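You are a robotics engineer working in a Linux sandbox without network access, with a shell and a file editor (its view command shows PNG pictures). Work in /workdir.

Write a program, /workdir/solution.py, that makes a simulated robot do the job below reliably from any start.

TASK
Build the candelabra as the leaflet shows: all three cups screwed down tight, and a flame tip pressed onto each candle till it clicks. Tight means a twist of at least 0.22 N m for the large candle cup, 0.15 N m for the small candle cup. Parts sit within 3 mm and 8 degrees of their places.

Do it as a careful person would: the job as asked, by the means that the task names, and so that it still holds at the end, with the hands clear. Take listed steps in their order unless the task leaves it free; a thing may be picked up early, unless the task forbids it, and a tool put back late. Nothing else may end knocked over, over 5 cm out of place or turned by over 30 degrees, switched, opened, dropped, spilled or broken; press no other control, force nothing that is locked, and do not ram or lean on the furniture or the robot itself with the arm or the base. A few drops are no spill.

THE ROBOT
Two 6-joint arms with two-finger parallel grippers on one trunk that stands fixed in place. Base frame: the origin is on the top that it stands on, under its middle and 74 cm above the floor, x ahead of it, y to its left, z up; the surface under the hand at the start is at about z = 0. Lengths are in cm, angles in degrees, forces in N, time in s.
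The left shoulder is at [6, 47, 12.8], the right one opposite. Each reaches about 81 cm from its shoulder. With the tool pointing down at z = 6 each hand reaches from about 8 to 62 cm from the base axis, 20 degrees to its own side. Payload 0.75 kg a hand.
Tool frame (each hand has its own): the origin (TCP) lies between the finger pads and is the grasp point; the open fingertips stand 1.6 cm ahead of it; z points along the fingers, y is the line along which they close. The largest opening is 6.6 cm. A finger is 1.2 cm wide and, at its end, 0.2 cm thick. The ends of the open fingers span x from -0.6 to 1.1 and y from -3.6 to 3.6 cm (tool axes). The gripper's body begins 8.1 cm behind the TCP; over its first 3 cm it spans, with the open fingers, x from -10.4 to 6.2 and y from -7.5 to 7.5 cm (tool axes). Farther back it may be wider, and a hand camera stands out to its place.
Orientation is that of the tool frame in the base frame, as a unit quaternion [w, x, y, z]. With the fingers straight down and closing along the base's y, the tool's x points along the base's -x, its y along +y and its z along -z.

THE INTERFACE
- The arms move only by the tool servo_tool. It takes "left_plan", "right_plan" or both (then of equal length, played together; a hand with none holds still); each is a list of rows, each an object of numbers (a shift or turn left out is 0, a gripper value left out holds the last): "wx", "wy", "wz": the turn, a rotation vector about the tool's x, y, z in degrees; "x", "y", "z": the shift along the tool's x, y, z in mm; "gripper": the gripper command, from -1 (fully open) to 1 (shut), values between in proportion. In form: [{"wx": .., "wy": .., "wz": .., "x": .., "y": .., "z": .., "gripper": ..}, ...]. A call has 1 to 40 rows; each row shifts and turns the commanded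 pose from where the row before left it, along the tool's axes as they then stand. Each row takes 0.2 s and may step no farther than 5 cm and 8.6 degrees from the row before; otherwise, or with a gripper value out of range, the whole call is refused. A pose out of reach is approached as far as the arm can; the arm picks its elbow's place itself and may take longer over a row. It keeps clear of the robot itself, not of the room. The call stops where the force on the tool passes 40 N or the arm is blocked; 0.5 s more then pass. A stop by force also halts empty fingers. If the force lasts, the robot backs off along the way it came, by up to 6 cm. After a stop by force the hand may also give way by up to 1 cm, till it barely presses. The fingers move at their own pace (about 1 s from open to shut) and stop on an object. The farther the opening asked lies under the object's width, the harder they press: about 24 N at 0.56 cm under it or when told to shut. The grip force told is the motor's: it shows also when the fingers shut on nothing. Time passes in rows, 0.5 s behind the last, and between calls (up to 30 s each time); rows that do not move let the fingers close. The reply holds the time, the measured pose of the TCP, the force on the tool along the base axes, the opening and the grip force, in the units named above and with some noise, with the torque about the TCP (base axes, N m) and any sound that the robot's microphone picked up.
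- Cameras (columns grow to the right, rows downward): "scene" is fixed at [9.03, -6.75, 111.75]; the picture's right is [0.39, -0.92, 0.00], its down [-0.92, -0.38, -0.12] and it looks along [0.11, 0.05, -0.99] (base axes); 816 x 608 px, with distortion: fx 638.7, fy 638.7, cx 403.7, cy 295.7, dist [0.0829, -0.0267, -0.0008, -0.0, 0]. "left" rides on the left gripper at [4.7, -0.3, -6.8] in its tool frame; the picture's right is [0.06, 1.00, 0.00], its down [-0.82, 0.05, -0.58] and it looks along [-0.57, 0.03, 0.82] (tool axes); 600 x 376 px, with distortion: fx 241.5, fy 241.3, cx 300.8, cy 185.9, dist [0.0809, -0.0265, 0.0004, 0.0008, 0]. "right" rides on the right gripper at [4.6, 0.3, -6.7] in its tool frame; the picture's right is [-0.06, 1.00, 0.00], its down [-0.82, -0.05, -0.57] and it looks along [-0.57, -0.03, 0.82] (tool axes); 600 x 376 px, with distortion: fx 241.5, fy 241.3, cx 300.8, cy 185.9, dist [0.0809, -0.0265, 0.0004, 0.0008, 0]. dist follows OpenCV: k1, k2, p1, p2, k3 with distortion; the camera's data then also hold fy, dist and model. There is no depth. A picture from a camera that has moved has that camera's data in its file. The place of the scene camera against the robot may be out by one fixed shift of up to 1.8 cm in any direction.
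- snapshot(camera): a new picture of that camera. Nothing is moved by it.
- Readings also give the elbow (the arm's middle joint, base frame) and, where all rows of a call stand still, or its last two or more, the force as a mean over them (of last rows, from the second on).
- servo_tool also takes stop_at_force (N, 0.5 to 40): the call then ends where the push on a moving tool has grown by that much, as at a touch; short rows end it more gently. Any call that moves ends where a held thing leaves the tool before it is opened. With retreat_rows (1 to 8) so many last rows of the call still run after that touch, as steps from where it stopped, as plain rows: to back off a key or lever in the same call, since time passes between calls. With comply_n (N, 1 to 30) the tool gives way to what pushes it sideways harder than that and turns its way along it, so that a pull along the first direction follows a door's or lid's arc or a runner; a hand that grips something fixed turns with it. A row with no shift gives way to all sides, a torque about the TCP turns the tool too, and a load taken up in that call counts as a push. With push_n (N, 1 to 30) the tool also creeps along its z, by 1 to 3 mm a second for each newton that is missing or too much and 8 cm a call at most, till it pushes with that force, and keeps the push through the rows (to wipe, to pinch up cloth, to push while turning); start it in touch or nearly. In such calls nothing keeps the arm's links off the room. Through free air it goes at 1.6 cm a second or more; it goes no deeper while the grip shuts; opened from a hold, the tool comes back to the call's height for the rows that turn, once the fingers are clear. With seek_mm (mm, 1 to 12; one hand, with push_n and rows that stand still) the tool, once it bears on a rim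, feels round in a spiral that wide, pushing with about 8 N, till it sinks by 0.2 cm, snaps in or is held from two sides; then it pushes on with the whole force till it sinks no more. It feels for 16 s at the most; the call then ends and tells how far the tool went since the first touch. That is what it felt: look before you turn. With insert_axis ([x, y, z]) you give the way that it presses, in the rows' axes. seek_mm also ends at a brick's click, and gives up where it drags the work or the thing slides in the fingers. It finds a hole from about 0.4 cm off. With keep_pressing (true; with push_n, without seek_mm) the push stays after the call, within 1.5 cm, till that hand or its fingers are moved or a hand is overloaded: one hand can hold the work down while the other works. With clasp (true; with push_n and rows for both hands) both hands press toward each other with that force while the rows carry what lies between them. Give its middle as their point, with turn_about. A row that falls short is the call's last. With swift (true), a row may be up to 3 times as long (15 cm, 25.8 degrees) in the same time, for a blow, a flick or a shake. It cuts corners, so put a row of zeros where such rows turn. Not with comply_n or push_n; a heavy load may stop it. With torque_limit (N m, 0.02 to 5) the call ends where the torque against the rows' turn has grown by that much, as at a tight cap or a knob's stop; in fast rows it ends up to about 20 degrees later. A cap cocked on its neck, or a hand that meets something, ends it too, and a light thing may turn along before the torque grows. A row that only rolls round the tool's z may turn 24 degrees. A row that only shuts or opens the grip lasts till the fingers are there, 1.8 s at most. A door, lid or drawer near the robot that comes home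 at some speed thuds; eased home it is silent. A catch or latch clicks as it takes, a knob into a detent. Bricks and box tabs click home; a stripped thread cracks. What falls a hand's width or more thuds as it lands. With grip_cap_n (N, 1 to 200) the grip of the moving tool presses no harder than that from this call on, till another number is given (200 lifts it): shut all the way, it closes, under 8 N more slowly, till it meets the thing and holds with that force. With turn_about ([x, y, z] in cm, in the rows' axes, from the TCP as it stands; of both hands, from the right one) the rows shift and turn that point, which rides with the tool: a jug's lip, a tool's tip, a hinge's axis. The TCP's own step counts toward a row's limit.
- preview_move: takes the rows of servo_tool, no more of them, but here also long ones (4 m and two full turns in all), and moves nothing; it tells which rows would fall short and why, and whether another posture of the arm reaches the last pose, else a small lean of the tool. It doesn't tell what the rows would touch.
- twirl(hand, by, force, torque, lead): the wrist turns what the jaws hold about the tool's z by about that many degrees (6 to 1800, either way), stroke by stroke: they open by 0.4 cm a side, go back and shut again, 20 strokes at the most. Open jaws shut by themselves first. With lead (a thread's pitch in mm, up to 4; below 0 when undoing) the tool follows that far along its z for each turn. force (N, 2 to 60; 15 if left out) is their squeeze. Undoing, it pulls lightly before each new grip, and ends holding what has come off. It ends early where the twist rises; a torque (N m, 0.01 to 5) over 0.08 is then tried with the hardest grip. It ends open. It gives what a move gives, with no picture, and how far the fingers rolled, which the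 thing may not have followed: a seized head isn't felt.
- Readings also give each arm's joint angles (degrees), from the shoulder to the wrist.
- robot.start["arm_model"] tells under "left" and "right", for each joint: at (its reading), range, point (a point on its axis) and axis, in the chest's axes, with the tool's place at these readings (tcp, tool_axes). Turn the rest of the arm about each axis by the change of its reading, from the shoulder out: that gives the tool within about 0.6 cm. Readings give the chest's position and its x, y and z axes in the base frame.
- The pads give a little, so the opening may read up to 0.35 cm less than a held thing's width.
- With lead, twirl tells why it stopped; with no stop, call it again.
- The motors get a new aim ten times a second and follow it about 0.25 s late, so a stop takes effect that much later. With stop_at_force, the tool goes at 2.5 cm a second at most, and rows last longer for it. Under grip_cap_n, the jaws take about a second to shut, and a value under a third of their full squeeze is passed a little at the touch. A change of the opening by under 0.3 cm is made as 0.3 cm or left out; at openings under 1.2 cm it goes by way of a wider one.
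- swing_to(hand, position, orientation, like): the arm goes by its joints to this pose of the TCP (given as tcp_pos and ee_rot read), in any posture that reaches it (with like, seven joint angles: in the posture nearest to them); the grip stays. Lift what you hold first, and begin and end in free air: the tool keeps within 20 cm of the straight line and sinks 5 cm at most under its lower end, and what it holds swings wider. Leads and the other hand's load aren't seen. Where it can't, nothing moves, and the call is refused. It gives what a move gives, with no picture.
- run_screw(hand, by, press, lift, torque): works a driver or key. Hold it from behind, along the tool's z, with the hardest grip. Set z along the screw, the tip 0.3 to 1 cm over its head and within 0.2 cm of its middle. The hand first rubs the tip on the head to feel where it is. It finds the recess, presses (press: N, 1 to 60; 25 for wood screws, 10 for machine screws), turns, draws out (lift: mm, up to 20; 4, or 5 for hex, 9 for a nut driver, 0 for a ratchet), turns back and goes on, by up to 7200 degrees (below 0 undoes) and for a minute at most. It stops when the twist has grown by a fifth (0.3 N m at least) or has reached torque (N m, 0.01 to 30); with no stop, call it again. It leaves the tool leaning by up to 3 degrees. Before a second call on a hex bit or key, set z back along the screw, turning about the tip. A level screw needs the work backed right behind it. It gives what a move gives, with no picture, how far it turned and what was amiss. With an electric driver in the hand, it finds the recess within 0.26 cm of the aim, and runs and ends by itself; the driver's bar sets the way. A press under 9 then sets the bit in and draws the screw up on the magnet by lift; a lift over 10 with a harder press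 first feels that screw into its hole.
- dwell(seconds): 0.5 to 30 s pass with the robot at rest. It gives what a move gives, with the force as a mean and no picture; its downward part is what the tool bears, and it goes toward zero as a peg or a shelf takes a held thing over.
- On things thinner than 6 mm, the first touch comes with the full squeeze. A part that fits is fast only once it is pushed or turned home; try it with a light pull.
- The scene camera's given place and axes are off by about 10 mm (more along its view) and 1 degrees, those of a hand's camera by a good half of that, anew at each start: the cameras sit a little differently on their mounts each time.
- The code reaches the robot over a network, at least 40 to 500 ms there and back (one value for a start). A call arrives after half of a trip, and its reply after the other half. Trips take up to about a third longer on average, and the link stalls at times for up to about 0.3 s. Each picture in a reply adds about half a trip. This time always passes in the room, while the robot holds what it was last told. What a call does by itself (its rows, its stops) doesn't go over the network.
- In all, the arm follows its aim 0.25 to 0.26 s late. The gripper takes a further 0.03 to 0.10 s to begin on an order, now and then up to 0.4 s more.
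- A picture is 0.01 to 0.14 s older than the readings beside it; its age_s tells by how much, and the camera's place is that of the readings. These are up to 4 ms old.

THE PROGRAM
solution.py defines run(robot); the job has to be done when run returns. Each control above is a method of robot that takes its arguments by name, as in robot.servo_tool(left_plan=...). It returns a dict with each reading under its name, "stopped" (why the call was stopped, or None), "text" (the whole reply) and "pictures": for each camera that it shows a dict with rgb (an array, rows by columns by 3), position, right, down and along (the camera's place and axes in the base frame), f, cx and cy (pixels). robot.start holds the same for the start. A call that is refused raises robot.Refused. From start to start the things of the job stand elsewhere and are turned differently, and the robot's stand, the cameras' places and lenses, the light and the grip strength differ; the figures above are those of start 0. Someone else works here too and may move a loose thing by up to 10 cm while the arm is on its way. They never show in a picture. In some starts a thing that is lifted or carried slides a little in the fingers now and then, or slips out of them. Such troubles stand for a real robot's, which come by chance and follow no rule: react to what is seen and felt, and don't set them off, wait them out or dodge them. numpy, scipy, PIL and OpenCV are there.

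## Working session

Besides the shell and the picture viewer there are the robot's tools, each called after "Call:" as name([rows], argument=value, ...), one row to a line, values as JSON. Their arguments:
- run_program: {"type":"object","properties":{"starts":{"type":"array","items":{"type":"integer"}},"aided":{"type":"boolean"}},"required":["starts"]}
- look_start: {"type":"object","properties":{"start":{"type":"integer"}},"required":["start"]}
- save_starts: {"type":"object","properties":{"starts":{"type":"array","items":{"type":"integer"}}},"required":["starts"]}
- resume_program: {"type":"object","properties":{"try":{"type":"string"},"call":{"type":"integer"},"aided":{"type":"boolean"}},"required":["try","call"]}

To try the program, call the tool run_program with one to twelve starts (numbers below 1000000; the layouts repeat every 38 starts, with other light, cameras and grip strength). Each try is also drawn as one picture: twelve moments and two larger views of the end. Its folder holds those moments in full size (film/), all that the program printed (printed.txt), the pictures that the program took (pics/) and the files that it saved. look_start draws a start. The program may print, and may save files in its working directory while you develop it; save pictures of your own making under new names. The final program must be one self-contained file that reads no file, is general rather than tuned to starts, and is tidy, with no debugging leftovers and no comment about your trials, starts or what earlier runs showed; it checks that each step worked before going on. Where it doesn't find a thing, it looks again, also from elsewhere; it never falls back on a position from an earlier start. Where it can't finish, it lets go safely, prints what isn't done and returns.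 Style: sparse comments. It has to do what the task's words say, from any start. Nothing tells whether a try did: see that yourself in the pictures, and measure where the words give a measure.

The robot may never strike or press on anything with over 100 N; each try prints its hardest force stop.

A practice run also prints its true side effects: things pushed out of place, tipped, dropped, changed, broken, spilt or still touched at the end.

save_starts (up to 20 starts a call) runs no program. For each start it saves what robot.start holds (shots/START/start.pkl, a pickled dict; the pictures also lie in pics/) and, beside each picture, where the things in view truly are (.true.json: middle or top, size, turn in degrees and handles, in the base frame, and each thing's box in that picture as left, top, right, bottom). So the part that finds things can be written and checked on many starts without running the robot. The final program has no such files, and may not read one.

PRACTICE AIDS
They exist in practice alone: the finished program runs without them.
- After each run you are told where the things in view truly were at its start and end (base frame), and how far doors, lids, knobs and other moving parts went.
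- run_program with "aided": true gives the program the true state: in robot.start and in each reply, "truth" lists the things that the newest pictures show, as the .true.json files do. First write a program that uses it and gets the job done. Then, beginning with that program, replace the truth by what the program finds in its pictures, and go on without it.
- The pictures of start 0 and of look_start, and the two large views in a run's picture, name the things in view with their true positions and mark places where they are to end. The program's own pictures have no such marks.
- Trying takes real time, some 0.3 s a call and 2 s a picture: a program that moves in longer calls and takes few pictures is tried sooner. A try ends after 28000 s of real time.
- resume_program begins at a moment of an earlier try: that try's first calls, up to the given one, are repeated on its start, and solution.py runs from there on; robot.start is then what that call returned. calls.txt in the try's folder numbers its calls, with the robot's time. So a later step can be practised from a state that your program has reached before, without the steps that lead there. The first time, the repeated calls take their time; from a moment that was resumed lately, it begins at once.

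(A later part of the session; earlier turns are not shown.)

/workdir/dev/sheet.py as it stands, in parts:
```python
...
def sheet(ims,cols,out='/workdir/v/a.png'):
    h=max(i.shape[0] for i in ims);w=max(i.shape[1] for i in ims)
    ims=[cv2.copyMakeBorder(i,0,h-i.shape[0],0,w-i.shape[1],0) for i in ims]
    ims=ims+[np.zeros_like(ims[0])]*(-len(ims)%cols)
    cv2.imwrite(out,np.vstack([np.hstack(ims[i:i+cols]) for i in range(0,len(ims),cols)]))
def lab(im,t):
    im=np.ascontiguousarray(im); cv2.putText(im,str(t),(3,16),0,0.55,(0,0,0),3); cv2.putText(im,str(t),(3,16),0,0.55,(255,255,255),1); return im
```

```bash
cd /workdir; cat runs/058_start318/printed.txt | head -60; grep -n "def prepare" -A70 solution.py; grep -n "def choose_site" -A60 solution.py
```

```text
Trouble: the foot has moved.
Trouble: the candelabra is not where it was.
Trouble: the candelabra is not where it was.
Trouble: the hand met something.
Trouble: the candelabra is not where it was.
Trouble: the candelabra is not where it was.
Trouble: the candelabra is not where it was.
Trouble: the candelabra is not where it was.
Trouble: the candelabra is not where it was.
Trouble: the candelabra is not where it was.
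Trouble: the candelabra is not where it was.
Giving up: it went wrong too often. Not fitted: vase, bead, hub, upper column, large pan, large cup, arm, arm, small pan, small pan, small cup, small cup, candle, candle, candle, flame, flame, flame.
2085:    def prepare(self):
2086-        """Clears the site and stands the foot on it."""
2087-        foot = self.stock('foot')[0]
2088-        self.site = self.choose_site(foot)
2089-        for part in sorted(self.in_the_way(self.site, foot), key=lambda p: -p.centre[2]):
2090-            self.put_aside(part)
2091-        if norm(foot.pose[:2, 3] - self.site[:2, 3]) > 1:
2092-            self.set_down(self.fetch([foot], Seat(resting('foot', self.site[:3, 3]))))
2093-        self.site = placed(self.site, foot.pose[:3, 3] * [1, 1, 0])
2094-        foot.chain = [Var(level(self.site), (0.4, 0.4, 0.15), (0.5, 0.5, 2)), shift(-WAIST * Z)]
2095-        self.work = [foot]
2096-
2097-    def stock(self, kind):
2098-        if not self.loose(kind):
2099-            self.search(kind)
2100-        if not self.loose(kind):
2101-            raise Trouble(f'no {kind} is to be found')
2102-        return self.loose(kind)
2103-
2104-    def seat(self, step):
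2105-        place = self.work[step.host].pose @ step.place
2106-        if step.kind == 'arm':
2107-            return Seat([place], step.lead + 1, styles=['arm'])
2108-        if step.kind == 'hub':
2109-            return Seat([place @ turn(Z * a) for a in (-3, 0, 3, 177, 180, 183)], step.lead + 2.5, step.fall, TILTS[:4])
2110-        return Seat([place @ spin for spin in SPINS], step.lead + 2.5, step.fall, (0,) if step.kind in TORQUES else TILTS)
2111-
2112-    def bring(self, step):
2113-        """Fetches a part and starts it on its seat."""
2114-        host = self.work[step.host]
2115-        plan = self.fetch(self.stock(step.kind), self.seat(step))
2116-        if step.kind == 'hub' and plan.pose[0, 0] > 0:
2117-            plan.pose, plan.arm.hold = plan.pose @ turn(180 * Z), plan.arm.hold @ turn(180 * Z)
2118-        arm, place = plan.arm, inv(host.pose) @ plan.pose
2119-        self.focus = plan.pose[:3, 3]
2120-        (self.plug if step.kind == 'arm' else self.thread)(plan, host, place @ shift(step.lead * Z))
2121-        arm.way_out = []
2122-        self.work.append(arm.held)
2123-        arm.held.mount(host, place, *PLAY.get(step.kind, (0.03, 0.4, 0)))
2124-        return arm, plan.fall
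2125-
2126-    def brace(self, arm, load):
2127-        """Holds the foot down with shut fingertips, away from the point where the other hand works."""
2128-        foot, options = self.work[0].pose[:3, 3], []
2129-        busy = np.vstack([pillar(*load[:2], 4, load[2], load[2] + 7), pillar(*load[:2], 10, load[2] + 7, load[2] + 18)])
2130-        still = Space(arm, self.obstacles(self.work[0]), 0)
2131-        moving = Space(arm, np.vstack([busy, self.other(arm).cloud()]), 0)
2132-        for spot in foot + ring(3.9, 1.72, 1.4):
2133-            for aside, tilt, roll in itertools.product((-35, 0, 35), (25, 35, 45), range(0, 360, 45)):
2134-                T = placed(pointing(bearing(foot - spot) + aside, tilt, roll), spot) @ shift(-1.6 * Z)
2135-                cost = 0.04 * (spot - foot)[:2] @ (load - foot)[:2] + (tilt / 45) ** 2
2136-                options += [(cost + strain(q) + 3 * (q[4] < 0), T, q) for q in arm.solutions(T)]
2137-        best = np.inf, None, None
2138-        for cost, T, q in sorted(options, key=first):
2139-            if cost + 1.5 > best[0]:
2140-                break
2141-            above = shift(2.5 * Z) @ T
2142-            room = min(still.gaps(T)[1], *still.gaps(above), still.forearm_gap(q), min(moving.gaps(above)) - 1,
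2143-                       moving.forearm_gap(q) - 2)
2144-            if room > 1 and cost + 4.5 / min(room, 3) < best[0]:
2145-                best = cost + 4.5 / min(room, 3), T, q
2146-        _, T, q = best
2147-        if T is None:
2148-            raise Trouble(f'the {arm.name} hand finds no place to hold the foot down')
2149-        arm.grip(0)
2150-        self.go(arm, arm.posture(shift(2.5 * Z) @ T, q))
2151-        arm.way_out = [shift(2.5 * Z) @ T]
2152-        arm.creep(T, -Z, (1.7, 1, 0.5, 0.2, 0), 1.6 * Z)
2153-        arm.press(-Z, 10, np.zeros((15, 3)), keep_pressing=True)
2154-
2155-    def sight_seat(self, arm, host, mouth):
2063:    def choose_site(self, foot):
2064-        """Where the candelabra is to stand, its arms along x, so that both hands reach it and few parts are in the way."""
2065-        options = []
2066-        for x, y in [foot.pose[:2, 3], *corners(range(18, 29), [*range(-14, -5), *range(6, 15)])]:
2067-            site = shift((x, y, 0)) @ turn(Z * HEADING)
2068-            if cKDTree(self.fixed[:, :2]).query(footprint(site)[:, :2])[0].min() > 1:
2069-                cost = (abs(x - 23) / 3) ** 3 + 2 * max(0, 22.5 - x) + (abs(abs(y) - 10) / 3.5) ** 3 + 0.5 * (y > 0)
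2070-                cost += len(self.in_the_way(site, foot))
2071-                options.append((cost + min(self.haul(arm, foot.pose[:3, 3], site[:3, 3]) for arm in self.arms), site))
2072-        return min(options, key=first)[1]
2073-
2074-    def haul(self, arm, start, end):
2075-        """The cost of having this arm carry the foot."""
2076-        way, spans = norm((end - start)[:2]), (arm.span(start), arm.span(end))
2077-        inward = spans[0] > arm.radius and spans[1] < spans[0] + 0.5
2078-        return way and 0.5 + way / 30 + 9 * inward + max(0, max(spans) - 57) / 3
2079-
2080-    def in_the_way(self, site, foot):
2081-        tree = cKDTree(footprint(site)[:, :2])
2082-        return [part for part in self.loose() if part is not foot and part.cloud()[:, 2].min() < 1
2083-                and tree.query(part.cloud()[:, :2])[0].min() < 1.8]
2084-
2085-    def prepare(self):
2086-        """Clears the site and stands the foot on it."""
2087-        foot = self.stock('foot')[0]
2088-        self.site = self.choose_site(foot)
2089-        for part in sorted(self.in_the_way(self.site, foot), key=lambda p: -p.centre[2]):
2090-            self.put_aside(part)
2091-        if norm(foot.pose[:2, 3] - self.site[:2, 3]) > 1:
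2092-            self.set_down(self.fetch([foot], Seat(resting('foot', self.site[:3, 3]))))
2093-        self.site = placed(self.site, foot.pose[:3, 3] * [1, 1, 0])
2094-        foot.chain = [Var(level(self.site), (0.4, 0.4, 0.15), (0.5, 0.5, 2)), shift(-WAIST * Z)]
2095-        self.work = [foot]
2096-
2097-    def stock(self, kind):
2098-        if not self.loose(kind):
2099-            self.search(kind)
2100-        if not self.loose(kind):
2101-            raise Trouble(f'no {kind} is to be found')
2102-        return self.loose(kind)
2103-
2104-    def seat(self, step):
2105-        place = self.work[step.host].pose @ step.place
2106-        if step.kind == 'arm':
2107-            return Seat([place], step.lead + 1, styles=['arm'])
2108-        if step.kind == 'hub':
2109-            return Seat([place @ turn(Z * a) for a in (-3, 0, 3, 177, 180, 183)], step.lead + 2.5, step.fall, TILTS[:4])
2110-        return Seat([place @ spin for spin in SPINS], step.lead + 2.5, step.fall, (0,) if step.kind in TORQUES else TILTS)
2111-
2112-    def bring(self, step):
2113-        """Fetches a part and starts it on its seat."""
2114-        host = self.work[step.host]
2115-        plan = self.fetch(self.stock(step.kind), self.seat(step))
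2116-        if step.kind == 'hub' and plan.pose[0, 0] > 0:
2117-            plan.pose, plan.arm.hold = plan.pose @ turn(180 * Z), plan.arm.hold @ turn(180 * Z)
2118-        arm, place = plan.arm, inv(host.pose) @ plan.pose
2119-        self.focus = plan.pose[:3, 3]
2120-        (self.plug if step.kind == 'arm' else self.thread)(plan, host, place @ shift(step.lead * Z))
2121-        arm.way_out = []
2122-        self.work.append(arm.held)
2123-        arm.held.mount(host, place, *PLAY.get(step.kind, (0.03, 0.4, 0)))
```

```bash
cd /workdir; cat > dev/ends.py <<'E'
import sys,glob; sys.path.insert(0,'/workdir/dev')
from sheet import *
fs=[glob.glob(f'/workdir/runs/{sys.argv[1]}_start{n}/film/11_*.png')[0] for n in sys.argv[2:]]
print([cv2.imread(f).shape for f in fs[:1]])
sheet([lab(cv2.imread(f),f.split('/')[-3]) for f in fs],3)
E
python3 dev/ends.py 058 316 317 319 320 321 322; cat src/k_fetch.py; grep -n "def footprint" -A10 solution.py
```

```text
[(400, 640, 3)]
# ---------------------------------------------------------------- bringing parts within reach, and finding them again

SPOTS = corners(range(10, 46, 2), range(-40, 40, 2), [0])


def laid(kind, spot, attitudes, spins=SPINS):
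    """Poses of a part on the table at a spot, in these attitudes."""
    centred = [placed(T, 0) @ shift(-CENTRES[kind]) for T in attitudes]
    return [shift(spot - Z * apply(T, CLOUDS[kind])[:, 2].min()) @ spin @ T for T in centred for spin in spins]


def resting(kind, spot):
    """The ways in which a part may be left at a spot on the table."""
    if kind == 'arm':
        return laid(kind, spot, LYING, SPINS[::2])
    return laid(kind, spot, [np.eye(4)])


def footprint(site):
    """The table under the finished candelabra."""
    return apply(site, np.vstack([ring(6, 0, 1), ring(3, 0, 1), ring(2.5, 0, 1) + 8 * X, ring(2.5, 0, 1) - 8 * X, 0 * Z]))


def cheapest(choosers, pose, seat, limit=25.0):
    plan = None
    for chooser in choosers:
        if chooser.style in seat.styles:
            plan = chooser.best(pose, seat, plan.cost if plan else limit) or plan
    return plan


class Fetcher(Hands):
    def choosers(self, part):
        points, styles = self.obstacles(part), [part.kind] + ['bend'] * (part.kind == 'arm')
        return [Chooser(arm, part.kind, style, points, self.failed) for style in styles for arm in self.arms]

    def free_spots(self, part, near, count):
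        """Open places on the table, spread out, the best first."""
        size, taken = np.ptp(CLOUDS[part.kind][:, 0]) / 2, self.obstacles(part)
        if part.kind != 'foot':
            taken = np.vstack([taken, footprint(self.site)])
        room = cKDTree(taken[:, :2]).query(SPOTS[:, :2])[0] - size
        cost, spots = norm(SPOTS - near, axis=1) / 8 + 12 / room.clip(0.1, 8), []
        for spot in SPOTS[cost.argsort()][:(room > 2.5).sum()]:
            if all(norm(spot - other) > 6 for other in spots):
                spots.append(spot)
        return spots[:count]

    def relay(self, part, pose, choosers, seat, limit, tried=()):
        """A plan that takes a part from a pose to a new spot, from where it can be taken to its seat."""
        best = None
        for spot in self.free_spots(part, self.site[:3, 3] * [1, 0, 0], 8):
            poses = resting(part.kind, spot)
            if any(norm(spot - old) < 3 for old in tried):
                continue
            for group in [[T] for T in poses] if part.kind == 'arm' else [poses]:
                second = cheapest(choosers, group[0], seat, min(limit, 12))
                opener = second and cheapest(choosers, pose, Seat(group), limit - second.cost)
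                if opener:
                    best, limit = opener, opener.cost + second.cost
            if best and limit < 9:
                break
        return best

    def fetch(self, parts, seat):
        """Takes one of these parts in a hand that can bring it to the seat."""
        tried = []
        for _ in range(6):
            options = []
            for part in parts:
                choosers = self.choosers(part)
                plan = cheapest(choosers, part.pose, seat)
                options.append((plan.cost if plan else 28 + norm(part.centre - self.site[:3, 3]) / 99, plan, part, choosers))
            for cost, plan, part, choosers in sorted(options, key=lambda option: (self.misses(option[2]) // 2, option[0])):
                awkward = cost > (12 if tried else 8)
                detour = self.relay(part, part.pose, choosers, seat, cost - 3, tried) if awkward else None
                if not (plan or detour):
                    detour = self.upending(part, choosers) or self.shifting(part, choosers, seat)
                if detour or plan:
                    break
            else:
                self.make_room(part)
                continue
            note('plan', part, detour or plan, not detour)
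            self.take(detour or plan, part)
            self.lift((detour or plan).arm)
            if not detour:
                return plan
            self.set_down(detour)
            parts, tried = [part], tried + [part.centre * [1, 1, 0]]
        raise Trouble(f'the {part.kind} does not come within reach')

    def upending(self, part, choosers):
        """A plan that lays a part that is upside down on its side; a pan then topples upright."""
        best, lean = None, 78 if 'pan' in part.kind else 90
        for spot in self.free_spots(part, part.centre * [1, 1, 0], 6) if part.pose[2, 2] < -0.5 and part.kind != 'arm' else []:
            seat = Seat(laid(part.kind, spot, [turn(Y * lean)]), 4, 1, (130, 135, 140), [0])
            for spin in SPINS:
                if plan := cheapest(choosers, part.pose @ spin, seat, best.cost if best else 25):
                    best, plan.grip, plan.pose = plan, spin @ plan.grip, plan.pose @ inv(spin)
        return best

    def shifting(self, part, choosers, seat):
        """A plan that moves a part, lying as it does, to where it can be got further."""
        tilts = TILTS + (90, 100, 115, 125, 140) if part.pose[2, 2] > -0.5 else (150, 165, 180)
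        for spot in self.free_spots(part, np.array([28, 0, 0]), 6):
            for T in laid(part.kind, spot, [part.pose], SPINS[::3]):
                plan = cheapest(choosers, part.pose, Seat([T], tilts=tilts))
                if plan and (T[2, 2] < -0.5 or cheapest(choosers, T, seat, 10) or self.relay(part, T, choosers, seat, 12)):
                    return plan
        return None

    def make_room(self, part):
        """Moves the nearest loose thing away from a part that the fingers cannot get round."""
        self.focus = apply(part.pose, GRIPS[part.kind].point)
        others = self.near(self.focus, GRIPS[part.kind].width / 2 + 7, part, *self.work)
        if not others:
            self.parts.remove(part)
            raise Trouble(f'neither hand can take the {part.kind} to its place')
        self.put_aside(min(others, key=lambda other: norm(other.centre - self.focus)))

    def set_down(self, plan):
        arm, part = plan.arm, plan.arm.held
        self.focus = plan.pose[:3, 3]
        self.go(arm, arm.posture(shift((3 + plan.fall) * Z) @ plan.pose @ inv(arm.hold), plan.put))
        with contextlib.suppress(Trouble):
            self.check_hold(arm)
        if arm.laden:
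            plan.pose = placed(plan.pose, (arm.pose @ arm.hold)[:3, 3] * [1, 1, 0])
        self.lower(arm, shift(plan.fall * Z) @ plan.pose, (2.2, 1.5, 1, 0.6, 0.3, 0.1, -0.1, -0.3), 0.5, 0.25)
        part.lay(placed(plan.pose, [*(arm.pose @ arm.hold)[:2, 3], plan.pose[2, 3]]))
        self.release(arm)
        self.resight(arm, part, False)

    def put_aside(self, part, arm=None):
        """Moves a part, from the table or from this arm's hand, to a free spot."""
        choosers = [c for c in self.choosers(part) if arm is None or (c.arm, c.style) == (arm, part.style)]
        pose = arm.pose @ arm.hold if arm else part.pose
        spots = self.free_spots(part, pose[:3, 3] * [1, 1, 0], 12)
        for poses in [resting(part.kind, spot) for spot in spots] + [laid(part.kind, spot, [part.pose]) for spot in spots]:
            plan = cheapest(choosers, pose, Seat(poses, 4, 1, grips=arm and [(0, inv(arm.hold))]), 14)
            if plan:
                note('plan', part, plan, 'aside')
                if arm is None:
                    self.take(plan, part)
                    self.lift(plan.arm)
                return self.set_down(plan)
        raise Trouble(f'there is no free spot for the {part.kind}')

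    def review(self, sights):
        if self.work and best_views(sights, self.work[0].centre):
            with contextlib.suppress(Trouble):
                self.locate(sights, 11)
        self.revise(sights, True)

    def search(self, kind=None):
        """Looks the table over, from where the trouble was outward, till nothing of this kind is missing."""
        sights = []
        for arm in self.arms[::1 if self.focus[1] > 0 else -1]:
            self.rest(self.other(arm))
            arm.grip(WIDEST)
            space = self.space(arm)
            stations = [q for q in (station(arm, *view) for view in SURVEY) if space.room(q) > 2.5]
            stations.sort(key=lambda q: -self.prospect(arm.imagine(arm.frame(q))))
            for group in (stations[:3], self.lookouts(arm), stations[3:]):
                for q in group:
                    self.go(arm, q)
                    sights.append(self.look(arm))
                self.review(sights)
                if not any(kind in (None, other) for other in self.missing()):
                    return

    def lookouts(self, arm):
        """Postures that show the table round the foot, where the stations' view is blocked."""
        for point in self.work[0].pose[:3, 3] + ring(9, 1, 10) if self.work else []:
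            with contextlib.suppress(Trouble):
                yield self.vantage(arm, point + ring(3.5, 0, 3), margin=6, slant=30)

    def prospect(self, view):
        """How well a view shows the table round the trouble."""
        patch = self.focus * [1, 1, 0] + np.vstack([ring(2, 0, 2), ring(8, 0, 5)])
        return view.sees(patch).mean() / norm(view.pose[:3, 3] - patch.mean(0))
1878:def footprint(site):
1879-    """The table under the finished candelabra."""
1880-    return apply(site, np.vstack([ring(6, 0, 1), ring(3, 0, 1), ring(2.5, 0, 1) + 8 * X, ring(2.5, 0, 1) - 8 * X, 0 * Z]))
1881-
1882-
1883-def cheapest(choosers, pose, seat, limit=25.0):
1884-    plan = None
1885-    for chooser in choosers:
1886-        if chooser.style in seat.styles:
1887-            plan = chooser.best(pose, seat, plan.cost if plan else limit) or plan
1888-    return plan
```

View /workdir/v/a.png

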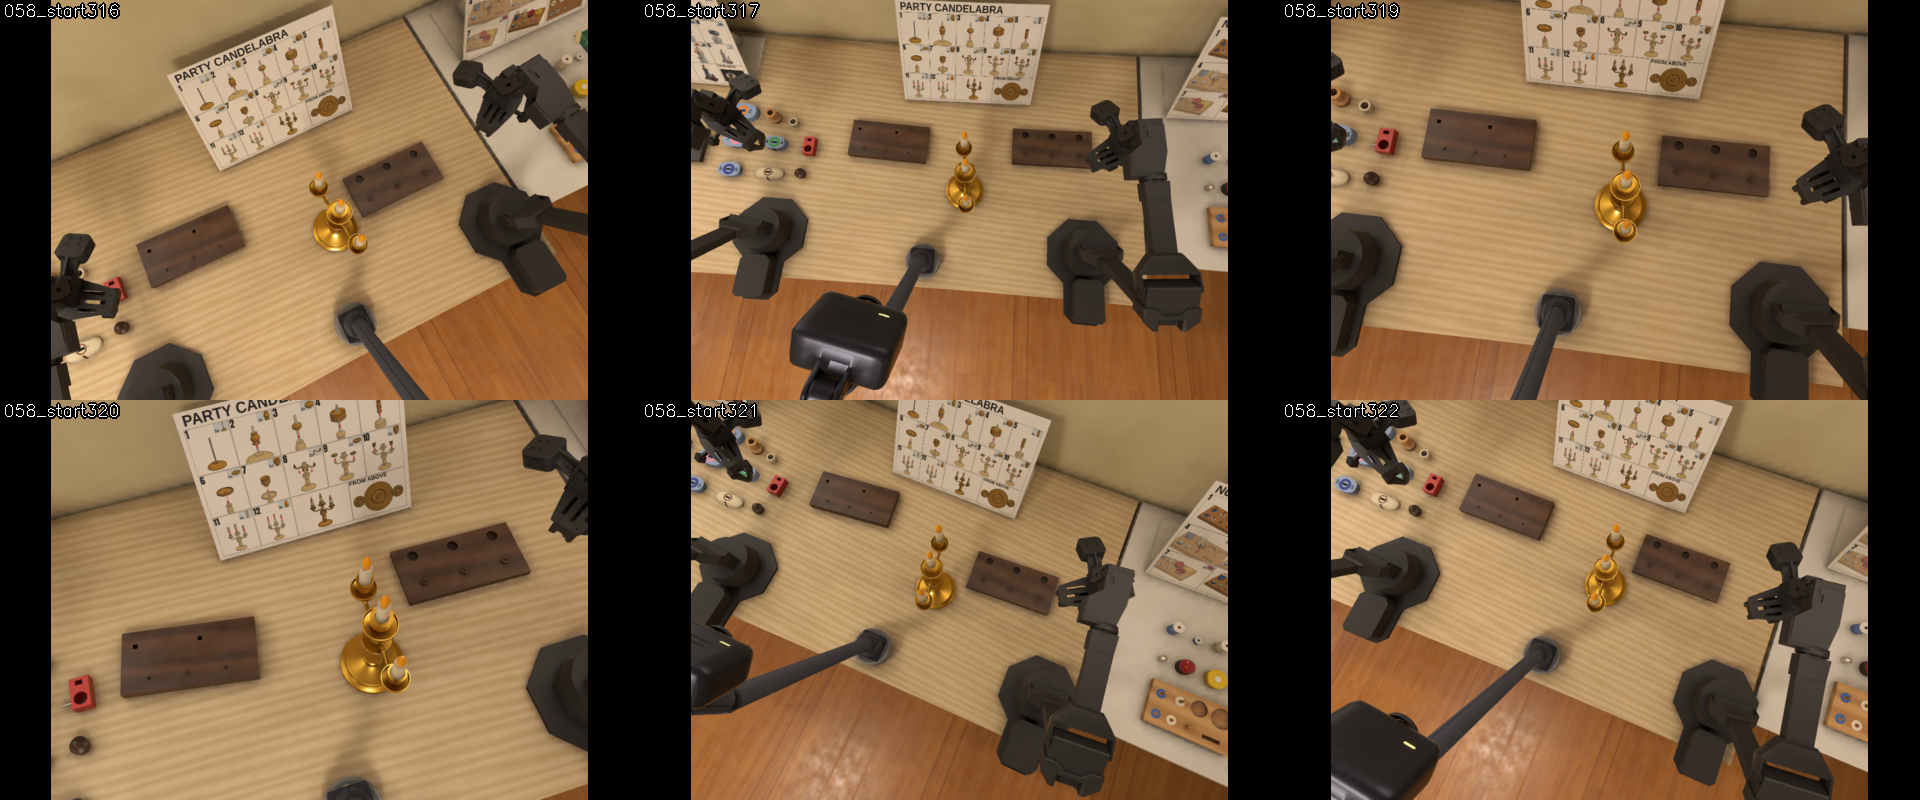

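```bash
cd /workdir; cat src/l_build.py
```

```text
# ---------------------------------------------------------------- building

# Per step: the kind, the index in the work of the part that carries it, its place there,
# how far over that place it meets its seat, and how far it may be left to slide by itself.
Step = collections.namedtuple('Step', 'kind host place lead fall', defaults=[0])
ROD, PITCH = 19.7, 0.125
STEPS = [Step(kind, 0, shift(z * Z), ROD - z, fall) for kind, z, fall in
         (('vase', 3, 5), ('bead', 7.8, 4), ('hub', 9.8, 3), ('upper column', 12.55, 0), ('large pan', 18.15, 0),
          ('large cup', 18.53, 0))]
STEPS += [Step('arm', 3, turn(Z * a) @ shift((SOCKET, 0, 0.3)), 2.45) for a in (0, 180)]
STEPS += [Step(kind, host, shift((STUD, 0, z)), 6.63 - z) for kind, z in (('small pan', 5.21), ('small cup', 5.59))
          for host in (7, 8)]
STEPS += [Step('candle', host, shift(1.62 * Z), 1.78, 0.3) for host in (11, 12, 6)]
STEPS += [Step('flame', host, shift(6.15 * Z), 0.57) for host in (13, 14, 15)]
BRACED = ('large cup', 'small pan', 'small cup', 'flame')
TORQUES = {'large cup': 0.22, 'small cup': 0.15}
PLAY = {'arm': (0.04, 1, 1.5), 'candle': ((0.1, 0.1, 0.03), 1, 0)}
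HEADING = 10  # Of the line through the sockets: the hands then reach both, clear of the trunk.


class Builder(Fetcher):
    def choose_site(self, foot):
        """Where the candelabra is to stand, its arms along x, so that both hands reach it and few parts are in the way."""
        options = []
        for x, y in [foot.pose[:2, 3], *corners(range(18, 29), [*range(-14, -5), *range(6, 15)])]:
            site = shift((x, y, 0)) @ turn(Z * HEADING)
            if cKDTree(self.fixed[:, :2]).query(footprint(site)[:, :2])[0].min() > 1:
                cost = (abs(x - 23) / 3) ** 3 + 2 * max(0, 22.5 - x) + (abs(abs(y) - 10) / 3.5) ** 3 + 0.5 * (y > 0)
                cost += len(self.in_the_way(site, foot))
                options.append((cost + min(self.haul(arm, foot.pose[:3, 3], site[:3, 3]) for arm in self.arms), site))
        return min(options, key=first)[1]

    def haul(self, arm, start, end):
        """The cost of having this arm carry the foot."""
        way, spans = norm((end - start)[:2]), (arm.span(start), arm.span(end))
        inward = spans[0] > arm.radius and spans[1] < spans[0] + 0.5
        return way and 0.5 + way / 30 + 9 * inward + max(0, max(spans) - 57) / 3

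    def in_the_way(self, site, foot):
        tree = cKDTree(footprint(site)[:, :2])
        return [part for part in self.loose() if part is not foot and part.cloud()[:, 2].min() < 1
                and tree.query(part.cloud()[:, :2])[0].min() < 1.8]

    def prepare(self):
        """Clears the site and stands the foot on it."""
        foot = self.stock('foot')[0]
        self.site = self.choose_site(foot)
        note('site', self.site[:3, 3], foot.pose[:3, 3], [p.kind for p in self.in_the_way(self.site, foot)])
        for part in sorted(self.in_the_way(self.site, foot), key=lambda p: -p.centre[2]):
            self.put_aside(part)
        if norm(foot.pose[:2, 3] - self.site[:2, 3]) > 1:
            self.set_down(self.fetch([foot], Seat(resting('foot', self.site[:3, 3]))))
        self.site = placed(self.site, foot.pose[:3, 3] * [1, 1, 0])
        foot.chain = [Var(level(self.site), (0.4, 0.4, 0.15), (0.5, 0.5, 2)), shift(-WAIST * Z)]
        self.work = [foot]

    def stock(self, kind):
        if not self.loose(kind):
            self.search(kind)
        if not self.loose(kind):
            raise Trouble(f'no {kind} is to be found')
        return self.loose(kind)

    def seat(self, step):
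        place = self.work[step.host].pose @ step.place
        if step.kind == 'arm':
            return Seat([place], step.lead + 1, styles=['arm'])
        if step.kind == 'hub':
            return Seat([place @ turn(Z * a) for a in (-3, 0, 3, 177, 180, 183)], step.lead + 2.5, step.fall, TILTS[:4])
        return Seat([place @ spin for spin in SPINS], step.lead + 2.5, step.fall, (0,) if step.kind in TORQUES else TILTS)

    def bring(self, step):
        """Fetches a part and starts it on its seat."""
        host = self.work[step.host]
        plan = self.fetch(self.stock(step.kind), self.seat(step))
        if step.kind == 'hub' and plan.pose[0, 0] > 0:
            plan.pose, plan.arm.hold = plan.pose @ turn(180 * Z), plan.arm.hold @ turn(180 * Z)
        arm, place = plan.arm, inv(host.pose) @ plan.pose
        self.focus = plan.pose[:3, 3]
        (self.plug if step.kind == 'arm' else self.thread)(plan, host, place @ shift(step.lead * Z))
        arm.way_out = []
        self.work.append(arm.held)
        arm.held.mount(host, place, *PLAY.get(step.kind, (0.03, 0.4, 0)))
        return arm, plan.fall

    def brace(self, arm, load):
        """Holds the foot down with shut fingertips, away from the point where the other hand works."""
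        foot, options = self.work[0].pose[:3, 3], []
        busy = np.vstack([pillar(*load[:2], 4, load[2], load[2] + 7), pillar(*load[:2], 10, load[2] + 7, load[2] + 18)])
        still = Space(arm, self.obstacles(self.work[0]), 0)
        moving = Space(arm, np.vstack([busy, self.other(arm).cloud()]), 0)
        for spot in foot + ring(3.9, 1.72, 1.4):
            for aside, tilt, roll in itertools.product((-35, 0, 35), (25, 35, 45), range(0, 360, 45)):
                T = placed(pointing(bearing(foot - spot) + aside, tilt, roll), spot) @ shift(-1.6 * Z)
                cost = 0.04 * (spot - foot)[:2] @ (load - foot)[:2] + (tilt / 45) ** 2
                options += [(cost + strain(q) + 3 * (q[4] < 0), T, q) for q in arm.solutions(T)]
        best = np.inf, None, None
        for cost, T, q in sorted(options, key=first):
            if cost + 1.5 > best[0]:
                break
            above = shift(2.5 * Z) @ T
            room = min(still.gaps(T)[1], *still.gaps(above), still.forearm_gap(q), min(moving.gaps(above)) - 1,
                       moving.forearm_gap(q) - 2)
            if room > 1 and cost + 4.5 / min(room, 3) < best[0]:
                best = cost + 4.5 / min(room, 3), T, q
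        _, T, q = best
        if T is None:
            raise Trouble(f'the {arm.name} hand finds no place to hold the foot down')
        arm.grip(0)
        self.go(arm, arm.posture(shift(2.5 * Z) @ T, q))
        arm.way_out = [shift(2.5 * Z) @ T]
        arm.creep(T, -Z, (1.7, 1, 0.5, 0.2, 0), 1.6 * Z)
        arm.press(-Z, 10, np.zeros((15, 3)), keep_pressing=True)
        note('braced', arm, best[0], T, q)

    def sight_seat(self, arm, host, mouth):
        """Measures the held part against its seat from two sides. Returns the level direction of view."""
        self.check_hold(arm)
        point, sights = (host.pose @ mouth)[:3, 3], []
        for T in self.viewpoints(arm, shift(2.5 * Z) @ host.pose @ mouth @ inv(arm.hold), point):
            arm.slide(T)
            sights.append(self.look(arm))
        self.check_hold(arm, sights[-1])
        self.gauge(arm, sights, point)
        return unit(sum(point - sight.pose[:3, 3] for sight in sights) * [1, 1, 0])

    def thread(self, plan, host, mouth):
        """Starts a round part on its rod, in its cup or on its wick."""
        arm, flame = plan.arm, plan.arm.held.kind == 'flame'
        self.go(arm, arm.posture(shift(2.5 * Z) @ host.pose @ mouth @ inv(arm.hold), plan.put))
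        if arm.held.kind in BRACED:
            self.brace(self.other(arm), (host.pose @ mouth)[:3, 3])
        self.link.clicks = 0
        for nudge in (0, 0.2, -0.2, 0):
            target = shift(nudge * self.sight_seat(arm, host, mouth)) @ host.pose @ mouth
            goal, way, point = target @ inv(arm.hold), -target[:3, 2], arm.hold[:3, 3]
            sway = arm.sway(goal, way, point)
            arm.slide(shift(-2.5 * way) @ placed(turn(2.5 * sway) @ target, target[:3, 3]) @ inv(arm.hold))
            arm.way_out = [arm.pose]
            depth = -arm.creep(goal, way, np.r_[2.15, 1.8, 1.5, np.arange(1.2, -0.81, -0.25)], point, 0.3, 0.4, sway)
            note('entered', arm, depth)
            if depth < (0.5 if flame else 0.3) and not self.link.clicks:
                note('reply', arm.press(way, 5, np.zeros((2, 3)), seek_mm=4))
                if flame and not self.link.clicks:
                    self.check_hold(arm)
                depth = (arm.pose @ arm.hold - target)[:3, 3] @ way
                note('entered', arm, depth)
            if depth >= 0.3 or self.link.clicks:
                return
            self.back_out(arm)
        raise Trouble(f'the {arm.held.kind} does not go on')

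    def snap(self, arm):
        """Presses a flame down its wick, harder and harder and with a wiggle, till it clicks."""
        for force, lean in ((8, 1), (12, 2), (16, 3), (20, 3), (23, 1)):
            if not self.link.clicks:
                note('reply', arm.press(-Z, force, np.diff(wiggle(lean), axis=0), turn_about=arm.hold[:3, 3].tolist()))
                note('entered', arm, force)

    def plug(self, plan, hub, mouth):
        """Starts a candle arm's peg in its socket: in from the side, under the pan, with the other hand watching."""
        arm, watcher = plan.arm, self.other(plan.arm)

        def tool(out, up):
            return hub.pose @ mouth @ shift((out, 0, up)) @ inv(arm.hold)

        def watch(unlike):
            patch = np.vstack([corners((-0.4, 0.4), (-0.4, 0.4), (0.1, 1, 2.5)), ring(2.6, 0.1, 2) - SOCKET * X])
            swept = [apply(tool(0, up) @ inv(arm.pose), arm.cloud()) for up in (0.8, -2.4)]
            self.go(watcher, self.vantage(watcher, apply(hub.pose @ mouth, patch), swept, unlike))

        def measure(*earlier):
            sights = [self.look(arm), self.look(watcher), *earlier]
            self.check_hold(arm, sights[0])
            self.gauge(arm, sights, (hub.pose @ mouth)[:3, 3])
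            return twist(inv(hub.pose @ mouth) @ arm.pose @ arm.hold)

        self.go(arm, arm.posture(tool(3.5, 1.1), plan.put))
        watcher.grip(WIDEST)
        watch(apply(hub.pose @ mouth, 9 * X))
        measure()
        arm.way_out = [tool(0.3, 0.9), tool(3.5, 1.1)]
        arm.slide(tool(1.5, 1.1), pace=0.7)
        for count in range(4):
            arm.slide(tool(0.1, 1.1), 0.15, 0.5)
            earlier = [self.look(watcher)] if count else []
            if earlier:
                watch(earlier[0].pose[:3, 3])
            note('peg', measure(*earlier))
            point = arm.hold[:3, 3]
            arm.creep(tool(0, 0), -Z, (0.7, 0.6, 0.5, 0.4, 0.3, 0.15, 0, -0.2, -0.4, -0.6), point, 0.1, 0.3)
            for _ in range(3):
                peg = measure()
                note('peg', peg)
                note('entered', arm, -peg[2])
                if peg[2] < -0.3 and norm(peg[:2]) < 0.25 and norm(peg[3:5]) < 4:
                    return
                if norm(peg[:2]) > 0.4 or norm(peg[3:]) > 6:
                    break
                point = arm.hold[:3, 3]
                arm.feel(tool(0, 0), point)
                arm.creep(tool(0, 0), -Z, arm.error(tool(0, 0), point)[0] @ -Z - np.array([0.15, 0.3, 0.5]), point, 9, 0.1)
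            arm.creep(shift(0.9 * Z) @ arm.pose, Z, (0.7, 0.5, 0.25, 0, 0), point)
        raise Trouble('the peg does not go into its socket')

    def back_out(self, arm):
        while arm.way_out:
            arm.slide(arm.way_out.pop(0), pace=0.7)

    def skew(self, part):
        """How far a hub is turned from the way in which both hands reach its sockets."""
        return (part.kind == 'hub') * wrap(2 * (bearing(part.pose[:, 0]) - HEADING)) / 2

    def take_again(self, step, part):
        """Grips a part that is on its seat but not yet home; a hub is also turned the right way."""
        seat = Seat([part.pose @ turn(-Z * self.skew(part))], 0, 0, self.seat(step).tilts, styles=[part.kind])
        plan = cheapest(self.choosers(part), part.pose, seat)
        if plan is None:
            raise Trouble(f'neither hand can take the {part.kind} where it sits')
        self.take(plan, part)
        if step.kind == 'hub':
            self.lower(plan.arm, part.pose @ turn(-Z * self.skew(part)), [0.1] * 10, -1)
        if step.kind in BRACED:
            self.brace(self.other(plan.arm), part.pose[:3, 3])
        return plan.arm, step.fall and 1

    def height(self, arm, step):
        """How far the held part is over its place."""
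        return (inv(self.work[step.host].pose @ step.place) @ arm.pose @ arm.hold)[2, 3]

    def slide_home(self, arm, step, fall):
        place = self.work[step.host].pose @ step.place
        place = placed(aligned(arm.pose @ arm.hold, place[:3, 2]), place[:3, 3]) if step.kind != 'arm' else place
        for lean in (1, 1.5, 2, 2, 2.5, 2.5):
            if self.height(arm, step) < fall + 0.2:
                return
            heights = np.r_[np.arange(self.height(arm, step) - 0.6, fall + 0.5, -0.6), fall + 0.25, fall + 0.05]
            if self.lower(arm, place, heights, 99, 0.6 if step.host else 1.0, 0.3) > fall + 0.2:
                note('stuck', self.height(arm, step), arm.link.readings[arm.name + '_force'])
                arm.rock(apply(arm.hold, Z), lean)
            note('down', self.height(arm, step))

    def regrip(self, arm, axis):
        """Lets go of the cup, turns the wrist back, and grips again on the cup's axis."""
        arm.grip(gape(arm.held.kind, 1.4))
        arm.roll(-150 - arm.joints[5], 20)
        goal = placed(aligned(arm.pose, -Z), axis)
        for _ in range(5):
            gap, angle = arm.error(goal, Z)
            if norm(gap[:2]) < 0.08 and abs(gap[2]) < 0.2:
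                break
            arm.push(0.7 * gap, 0.4 * angle)
        note('regrip', 10 * gap, angle)
        arm.grip(0)
        if not arm.holds(arm.held):
            raise Trouble(f'the fingers missed the {arm.held.kind}')

    def tighten(self, arm, needed):
        """Turns on by little steps. True once the wrist's torque is well over what is needed, or stays over it."""
        torques = [0]
        while len(torques) < 30 and arm.joints[5] < 168:
            arm.roll(2, 3)
            torques.append(arm.torque)
            note('fine', arm, needed)
            if min(torques[-2:]) > needed + 0.14 or sum(torque > needed + 0.06 for torque in torques) >= 12:
                arm.roll(-2, 3)
                return True
        return False

    def screw(self, arm, step):
        """Turns the held cup down, stroke by stroke, until it takes its torque beyond the wrist's own friction."""
        idle, turned = [], 0
        for _ in range(10):
            start = arm.joints[5]
            if start < 120 and arm.roll(150 - start, 12 if turned < 950 else 6, 0.25, torque_limit=0.1):
                idle.append(arm.torque)
            elif start < 120 and self.tighten(arm, TORQUES[step.kind] + np.median(idle or [0.15])):
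                arm.held.fast = True
                return
            turned += arm.joints[5] - start
            note('stroke', turned, idle)
            height = GRIPS[step.kind].point[2] + 0.8 + max(0, 0.45 - turned * PITCH / 360)
            self.regrip(arm, apply(self.work[step.host].pose @ step.place, height * Z))
        raise Trouble(f'the {step.kind} does not get tight')

    def inspect(self, arm, step, part, unlike=None):
        """How far over its place a part shows, or None if it does not show there."""
        link = part.chain[-1]
        link.T = link.prior = nominal = placed(link.prior, step.place[:3, 3])
        patch = apply(part.pose, CLOUDS[part.kind].clip(None, [99, 99, 2.5 + 4 * (part.kind == 'arm')])[::7])
        if self.space(arm).room(arm.joints) > 2:
            arm.grip(WIDEST)
        self.go(arm, self.vantage(arm, part.centre + 1.3 * (patch - part.centre), unlike=unlike))
        arm.grip(WIDEST)
        sight, best = self.look(arm), (0, nominal)
        with spreads([link], np.array([1, 1, 10, 2, 2, 1])):
            for height in np.arange(0, step.lead, 0.5):
                link.T = link.prior = nominal @ shift(height * Z)
                best = max(best, (self.gauge(arm, [sight], part.centre, part).get(part, 0), link.T), key=first)
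                if best[0] > 0.55:
                    break
        score, link.T = best
        link.prior, error = nominal, twist(inv(nominal) @ link.T)
        note('confirm', part, score, error)
        return error[2] if score > (0.25 if part.kind == 'flame' and self.link.clicks else 0.4) else None

    def is_home(self, arm, step, part):
        """Looks whether a part sits in its place, and looks again from another side if it seems not to."""
        if step.kind in ('hub', *TORQUES):
            self.overlook(arm)
        heights = []
        for count in range(2):
            height = self.inspect(arm, step, part, arm.last_sight.pose[:3, 3] if count else None)
            if height is not None and step.kind == 'flame':
                return self.link.clicks > 0
            if height is not None and height < 0.22:
                return part.fast if step.kind in TORQUES else abs(self.skew(part)) < 9
            if height is not None:
                heights.append(part.chain[-1].T)
        if not heights:
            self.work.remove(part)
            self.parts.remove(part)
            raise Trouble(f'the {part.kind} is not on its seat')
        part.chain[-1].T = part.chain[-1].prior = heights[-1]
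        return False

    def fit(self, number):
        """Does one step of the leaflet, or what is left of it."""
        step, arm = STEPS[number - 1], self.arms[int(self.site[1, 3] < 0)]
        if len(self.work) == number:
            arm, fall = self.bring(step)
        elif self.is_home(arm, step, self.work[number]):
            return
        else:
            arm, fall = self.take_again(step, self.work[number])
        if step.kind in TORQUES:
            self.screw(arm, step)
        elif step.kind == 'flame':
            self.snap(arm)
        else:
            self.slide_home(arm, step, fall)
        self.release(arm)
        self.back_out(self.other(arm))
        self.rest(self.other(arm))
        if not self.is_home(arm, step, self.work[number]):
            raise Trouble(f'the {step.kind} is not yet home')

    def let_go(self):
        """Empties the hands without dropping anything, and draws them back."""
        for arm in sorted(self.arms, key=lambda arm: not arm.held):
            arm.forget_aim()
            if arm.held in self.work:
                self.release(arm)
            elif arm.held and arm.opening < max(0.3, GRIPS[arm.held.style].width - 0.9):
                self.parts.remove(arm.held)
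                arm.held = None
            elif not arm.held and arm.way_out and arm.opening > 0.3:
                arm.grip(min(arm.opening + 1.5, WIDEST))
            self.back_out(arm)
        for arm in self.arms:
            if arm.held:
                self.rest(self.other(arm))
                self.put_aside(arm.held, arm)

    def attempt(self, action, *arguments):
        for count in range(10):
            try:
                if count:
                    self.let_go()
                    self.search()
                return action(*arguments)
            except Trouble as trouble:
                print(f'Trouble: {trouble}.')
                note('trouble', self, trouble)
        raise Trouble('it went wrong too often')


def run(robot):
    builder, done = Builder(robot), 0
    try:
        builder.survey()
        note('checkpoint', builder, 'survey')
        builder.attempt(builder.prepare)
        for number in range(1, len(STEPS) + 1):
            note('checkpoint', builder, 'step')
            builder.attempt(builder.fit, number)
            done = number
    except Trouble as trouble:
        print(f'Giving up: {trouble}. Not fitted: {", ".join(step.kind for step in STEPS[done:])}.')
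        with contextlib.suppress(Trouble):
            builder.let_go()
    for arm in builder.arms:
        with contextlib.suppress(Trouble):
            builder.rest(arm)
    if done == len(STEPS):
        print('The candelabra is built.')
```

```bash
cd /workdir; python3 dev/ends.py 058 323 324 325 326 327 318; cat src/h_bench.py | head -150; grep -n "def resight" -A40 solution.py; grep -n "def lay" -A14 solution.py; ls shots | head -50 | tr '\n' ' '; ls dev
```

```text
[(400, 640, 3)]
# ---------------------------------------------------------------- the bench: what is where

# Where the left hand looks from: x, y, z, heading, tilt. The right hand mirrors it.
SURVEY = [(33, 29, 26, 105, 0), (28, 30, 26, 90, 0), (39, 34, 22, 45, 30), (44, 21, 28, 0, 0), (22, 20, 26, -45, 40),
          (30, 24, 26, -75, 0), (33, 11, 26, -90, 0), (38, 20, 26, -105, 35), (33, 42, 22, -135, 0),
          (42, 54, 22, -120, 0), (28, 21, 26, 165, 15)]
REST = (27, 45, 24, -30, 0)


def pillar(x, y, radius, low, high):
    return np.vstack([ring(radius, z, 1.5) for z in np.arange(low, high, 1.5)]) + [x, y, 0]


STAND = np.vstack([pillar(0, 0, 4.8, 0.5, 12), pillar(0, 0, 3, 12, 65)]
                  + [pillar(6, y, radius, 1, high) for y in (47, -47) for radius, high in ((11, 2), (7.5, 22))])
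UNSEEN = np.vstack([corners(range(8, 48, 2), range(-22, 22, 2), [20]), corners(range(53, 70, 2), range(-40, 40, 2), [10, 18, 26])])


def station(arm, x, y, z, heading, tilt):
    return max(arm.solutions(placed(pointing(heading * arm.side, tilt), (x, y * arm.side, z))), key=lambda q: q[4])


KIT = ['vase', 'bead', 'hub', 'upper column', 'large pan', 'large cup'] + ['arm', 'small pan', 'small cup'] * 2 \
    + ['candle', 'flame'] * 3
GRID_SHAPE = 80, 134
GRID = corners(*map(range, GRID_SHAPE), [0]) - [6, 70, 0]


def find_foot(sights, extra=()):
    large = [spot for sight in sights for spot in brass_spots(sight) if spot.area > 55 and spot.place[0] < 52]
    spots = max(grouped(large, 9), key=len, default=[])
    if len(spots) < 2:
        return None
    foot = Part('foot', shift(np.median([spot.place for spot in spots], 0) * [1, 1, 0]))
    plate = Body(SHAPES['foot'][:1], foot.chain)
    Fit([spot.sight.showing([plate]) for spot in spots] + list(extra), (35, 30, 25, 20, 15, 10, 8, 6, 4))
    return foot


def align(arms, sights):
    """Sets the joints' offsets roughly, so that the brass spots of all sights fall on each other."""
    spots = [spot for sight in sights for spot in brass_spots(sight) if not spot.clipped and spot.area < 35]
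    joints = [pair for arm in arms for pair in zip(arm.offsets, AXES)]

    def places(angles):
        for (offset, axis), angle in zip(joints, angles):
            offset.T = turn(axis * angle)
        return np.array([spot.sight.on_plane(spot.middle, 2)[:2] for spot in spots])

    def cost(angles, blur):
        P = start + np.tensordot(angles, slopes, 1)
        width = scatter[:, None] + scatter + blur ** 2
        density = apart * np.exp(-((P[:, None] - P) ** 2).sum(2) / (2 * width)) / width
        return angles @ angles / 8 - np.log(0.02 + density.sum(1)).sum()

    angles = np.zeros(len(joints))
    start = places(angles)
    slopes = np.array([places(step) - start for step in np.eye(len(joints))])
    scatter = np.array([0.5 * (spot.steep ** -2 - 1) + (spot.far / 100) ** 2 for spot in spots])
    apart = np.array([[a.sight is not b.sight for b in spots] for a in spots])
    for blur in (2.5, 1.5, 0.8, 0.3):
        angles = optimize.minimize(cost, angles, (blur,), tol=0.05).x
    places(angles)


def clutter(sights, parts):
    """The cells of the grid on which something other than the parts may stand, each at that height."""
    votes = np.zeros((2, 2, len(GRID)))
    for sight in sights:
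        bright, red, blue = tints(sight)
        bare = (blue > -0.2) & (blue < 0.09) & (abs(red) < 0.15) & (bright > -0.6)
        rack = (bright < -0.3) & (bright > -1.8) & (red > 0) & (blue > -0.3) & (blue < 0.45)
        blocked = taken_up(sight, parts)
        for tally, mask, height in zip(votes, (bare, rack), (0, RACK)):
            rays = GRID + Z * height - sight.pose[:3, 3]
            pixels = sight.project(GRID + Z * height)
            seen = np.flatnonzero(sight.inside(pixels) & (unit(rays) @ sight.pose[:3, 2] > 0.4) & (unit(rays)[:, 2] < -0.4))
            column, row = pixels[seen].round().astype(int).T
            tally[0, seen] += mask[row, column] & ~blocked[row, column]
            tally[1, seen] += ~blocked[row, column]
    (bare, looks), (rack, rack_looks) = votes.reshape(2, 2, *GRID_SHAPE)
    rack = ndimage.binary_opening(rack > 0.6 * rack_looks, np.ones((2, 2)))
    rack = ndimage.binary_closing(rack, np.ones((7, 7)))
    beneath = (cKDTree(np.vstack([p.cloud()[:, :2] for p in parts])).query(GRID[:, :2])[0] < 2).reshape(GRID_SHAPE)
    unknown = (bare <= 0.3 * looks) & ~rack & ~beneath
    bulk = ndimage.binary_closing(ndimage.binary_opening(unknown, np.ones((3, 3))), np.ones((3, 3)))
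    slope = np.where((GRID[:, 0] > 46) & (abs(GRID[:, 1]) < 45), 2.5, 0.8)
    heights = np.maximum(slope * ndimage.distance_transform_edt(bulk).ravel(), RACK * (rack | unknown).ravel())
    return (GRID + Z * heights[:, None])[heights > 0]


class Bench:
    """The two arms among the parts."""

    def __init__(self, robot):
        self.link = Link(robot)
        self.arms = [Arm(self.link, 'left', 1), Arm(self.link, 'right', -1)]
        self.parts, self.work, self.fixed = [], [], np.vstack([STAND, UNSEEN])
        self.site, self.focus, self.failed, self.bulk = np.eye(4), np.zeros(3), [], STAND

    def other(self, arm):
        return self.arms[arm is self.arms[0]]

    def standing(self, *skip):
        return [part for part in self.parts if part not in skip and all(part is not arm.held for arm in self.arms)]

    def loose(self, kind=None):
        return [part for part in self.standing(*self.work) if kind in (None, part.kind)]

    def near(self, point, within, *skip):
        return [part for part in self.standing(*skip) if norm(part.cloud() - point, axis=1).min() < within]

    def obstacles(self, *skip):
        return np.vstack([self.fixed] + [part.cloud() for part in self.standing(*skip)])

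    def space(self, arm, *avoid):
        return Space(arm, np.vstack([self.obstacles(), self.other(arm).cloud(), *avoid]), load=arm.load())

    def go(self, arm, q):
        space = self.space(arm)
        if not any(all(arm.travel(stop) for stop in space.route(q)) for _ in range(3)):
            raise Trouble(f'the {arm.name} arm does not follow its way')

    def rest(self, arm):
        q, other = station(arm, *REST), self.other(arm)
        if abs(arm.joints - q).max() > 5:
            try:
                self.go(arm, q)
            except Blocked:
                self.go(other, station(other, *REST))
                self.go(arm, q)

    def look(self, arm):
        sight = arm.look()
        sight.bodies += self.other(arm).bodies()[:2]
        return sight

    def misses(self, part):
        """How often the fingers have come back empty from a part."""
        return sum(norm(part.cloud() - T[:3, 3], axis=1).min() < 1.5 for T in self.failed)

    def missing(self):
        """The kinds that are still to be found. What the fingers missed twice may be something else."""
        found = collections.Counter(part.kind for part in self.parts if part in self.work or self.misses(part) < 2)
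        return list((collections.Counter(KIT + ['foot']) - found).elements())

    def revise(self, sights, fallen):
        """Drops the loose parts that are not where they were, and looks for the missing ones."""
        for part in self.loose():
            views = best_views(sights, part.centre)
1705:    def resight(self, arm, part, steady=True):
1706-        """Looks at a part before taking it. Returns its pose as this arm will meet it."""
1707-        sight, before, expected = self.look(arm), part.pose, part.centre
1708-        if part in self.work:
1709-            self.gauge(arm, [sight], expected)
1710-            return part.pose
1711-        slack, others = sight.hand[-1], self.near(expected, 8, part)
1712-
1713-        def fitted(pose, reaches):
1714-            part.lay(pose, steady)
1715-            slack.T = slack.prior
1716-            with spreads([slack], 2):
1717-                return settle(part, [sight], reaches, others), part.chain, slack.T
1718-
1719-        fits = [fitted(before, CLOSE)]
1720-        if 0.1 < fits[0][0] < 0.65:
1721-            rough, body, slack.T = part.pose, part.body(), slack.prior
1722-            slides = sight.showing([body]).scan(body, SLIDES[..., [0, 2, 1]], 4)
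1723-            fits += [fitted(shift(slide) @ rough, CLOSE[5:]) for slide in slides]
1724-        score, part.chain, slack.T = max(fits, key=first)
1725-        if score < 0.45:
1726-            self.parts.remove(part)
1727-            raise Trouble(f'the {part.kind} is not where it was')
1728-        felt = resolve(sight.hand[:-1])[0] @ inv(resolve(sight.hand)[0]) @ part.pose
1729-        part.ground()
1730-        if norm(part.centre - expected) > 1.2:
1731-            raise Trouble(f'the {part.kind} has moved')
1732-        return felt
1733-
1734-    def take(self, plan, part):
1735-        arm = plan.arm
1736-        self.focus, part.style = part.centre, plan.style
1737-        self.rest(self.other(arm))
1738-        arm.grip(WIDEST)
1739-        self.go(arm, arm.posture(part.pose @ plan.grip @ shift(-STANDOFF * Z), plan.pick))
1740-        arm.way_out = [arm.pose]
1741-        self.failed.append(part.pose @ plan.grip)
1742-        for distances in ((4.5, 3), (2, 1.2, 0.6, 0.2, 0, 0, 0)):
1743-            goal = self.resight(arm, part) @ plan.grip
1744-            arm.grip(gape(plan.style))
1745-            left = arm.creep(goal, goal[:3, 2], distances, Z, free=0, give=0.8)
989:    def lay(self, pose, steady=True):
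990-        """The part lies loose. If it is known how it rests, it can only shift and spin."""
991-        middle = CENTRES[self.kind]
992-        low = apply(pose, CLOUDS[self.kind])[:, 2].min()
993-        upright = abs(pose[2, 2]) > 0.9999 and self.kind != 'arm'
994-        rise, lean = (0.03 if low < 0.01 or self.kind in RACKED else 0.15, 0.2) if upright else (0.06, 1) if steady else (0.4, 20)
995-        spin = 20 * (self.kind == 'hub' or not upright)
996-        self.chain = [Var(shift(apply(pose, middle)), (1.5, 1.5, rise), (lean, lean, spin)), placed(pose, 0), shift(-middle)]
997-
998-    def mount(self, host, offset, play, lean, spin):
999-        self.chain = host.chain + [Var(offset, play, (lean, lean, spin))]
1000-
1001-    def ground(self):
1002-        """Sets a part that is nearly on the table, or on its rack, right down on it."""
1003-        pose, (attitudes, slack) = self.pose, (LYING, 12) if self.kind == 'arm' else ([np.eye(4), turn(180 * X)], 4.5)
0 1 10 11 12 13 14 15 16 17 18 19 2 20 21 22 23 24 25 26 27 28 29 3 30 31 32 33 34 35 36 37 38 39 4 5 6 7 8 9 __pycache__
ck.txt
core.py
drop.py
ed.py
ends.py
exp_a.py
exp_b.py
exp_c.py
exp_flame.py
exp_flame2.py
exp_foot.py
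fing.py
flames.py
harness.py
holds.py
holdset.pkl
holdset.py
kin.py
lg.sh
lib.py
make.py
models.py
off.py
pics.py
plansim.py
prof.py
replay.py
sel.py
sheet.py
show.py
surv.py
t1.py
t10.py
t11.py
t12.py
t13.py
t14.py
t15.py
t16.py
t17.py
t18.py
t19.py
t2.py
t20.py
t21.py
t22.py
t23.py
t24.py
t25.py
t26.py
t27.py
t3.py
t4.py
t5.py
t6.py
t7.py
t8.py
t9.py
vis.py
whole.py
whole2.py
```

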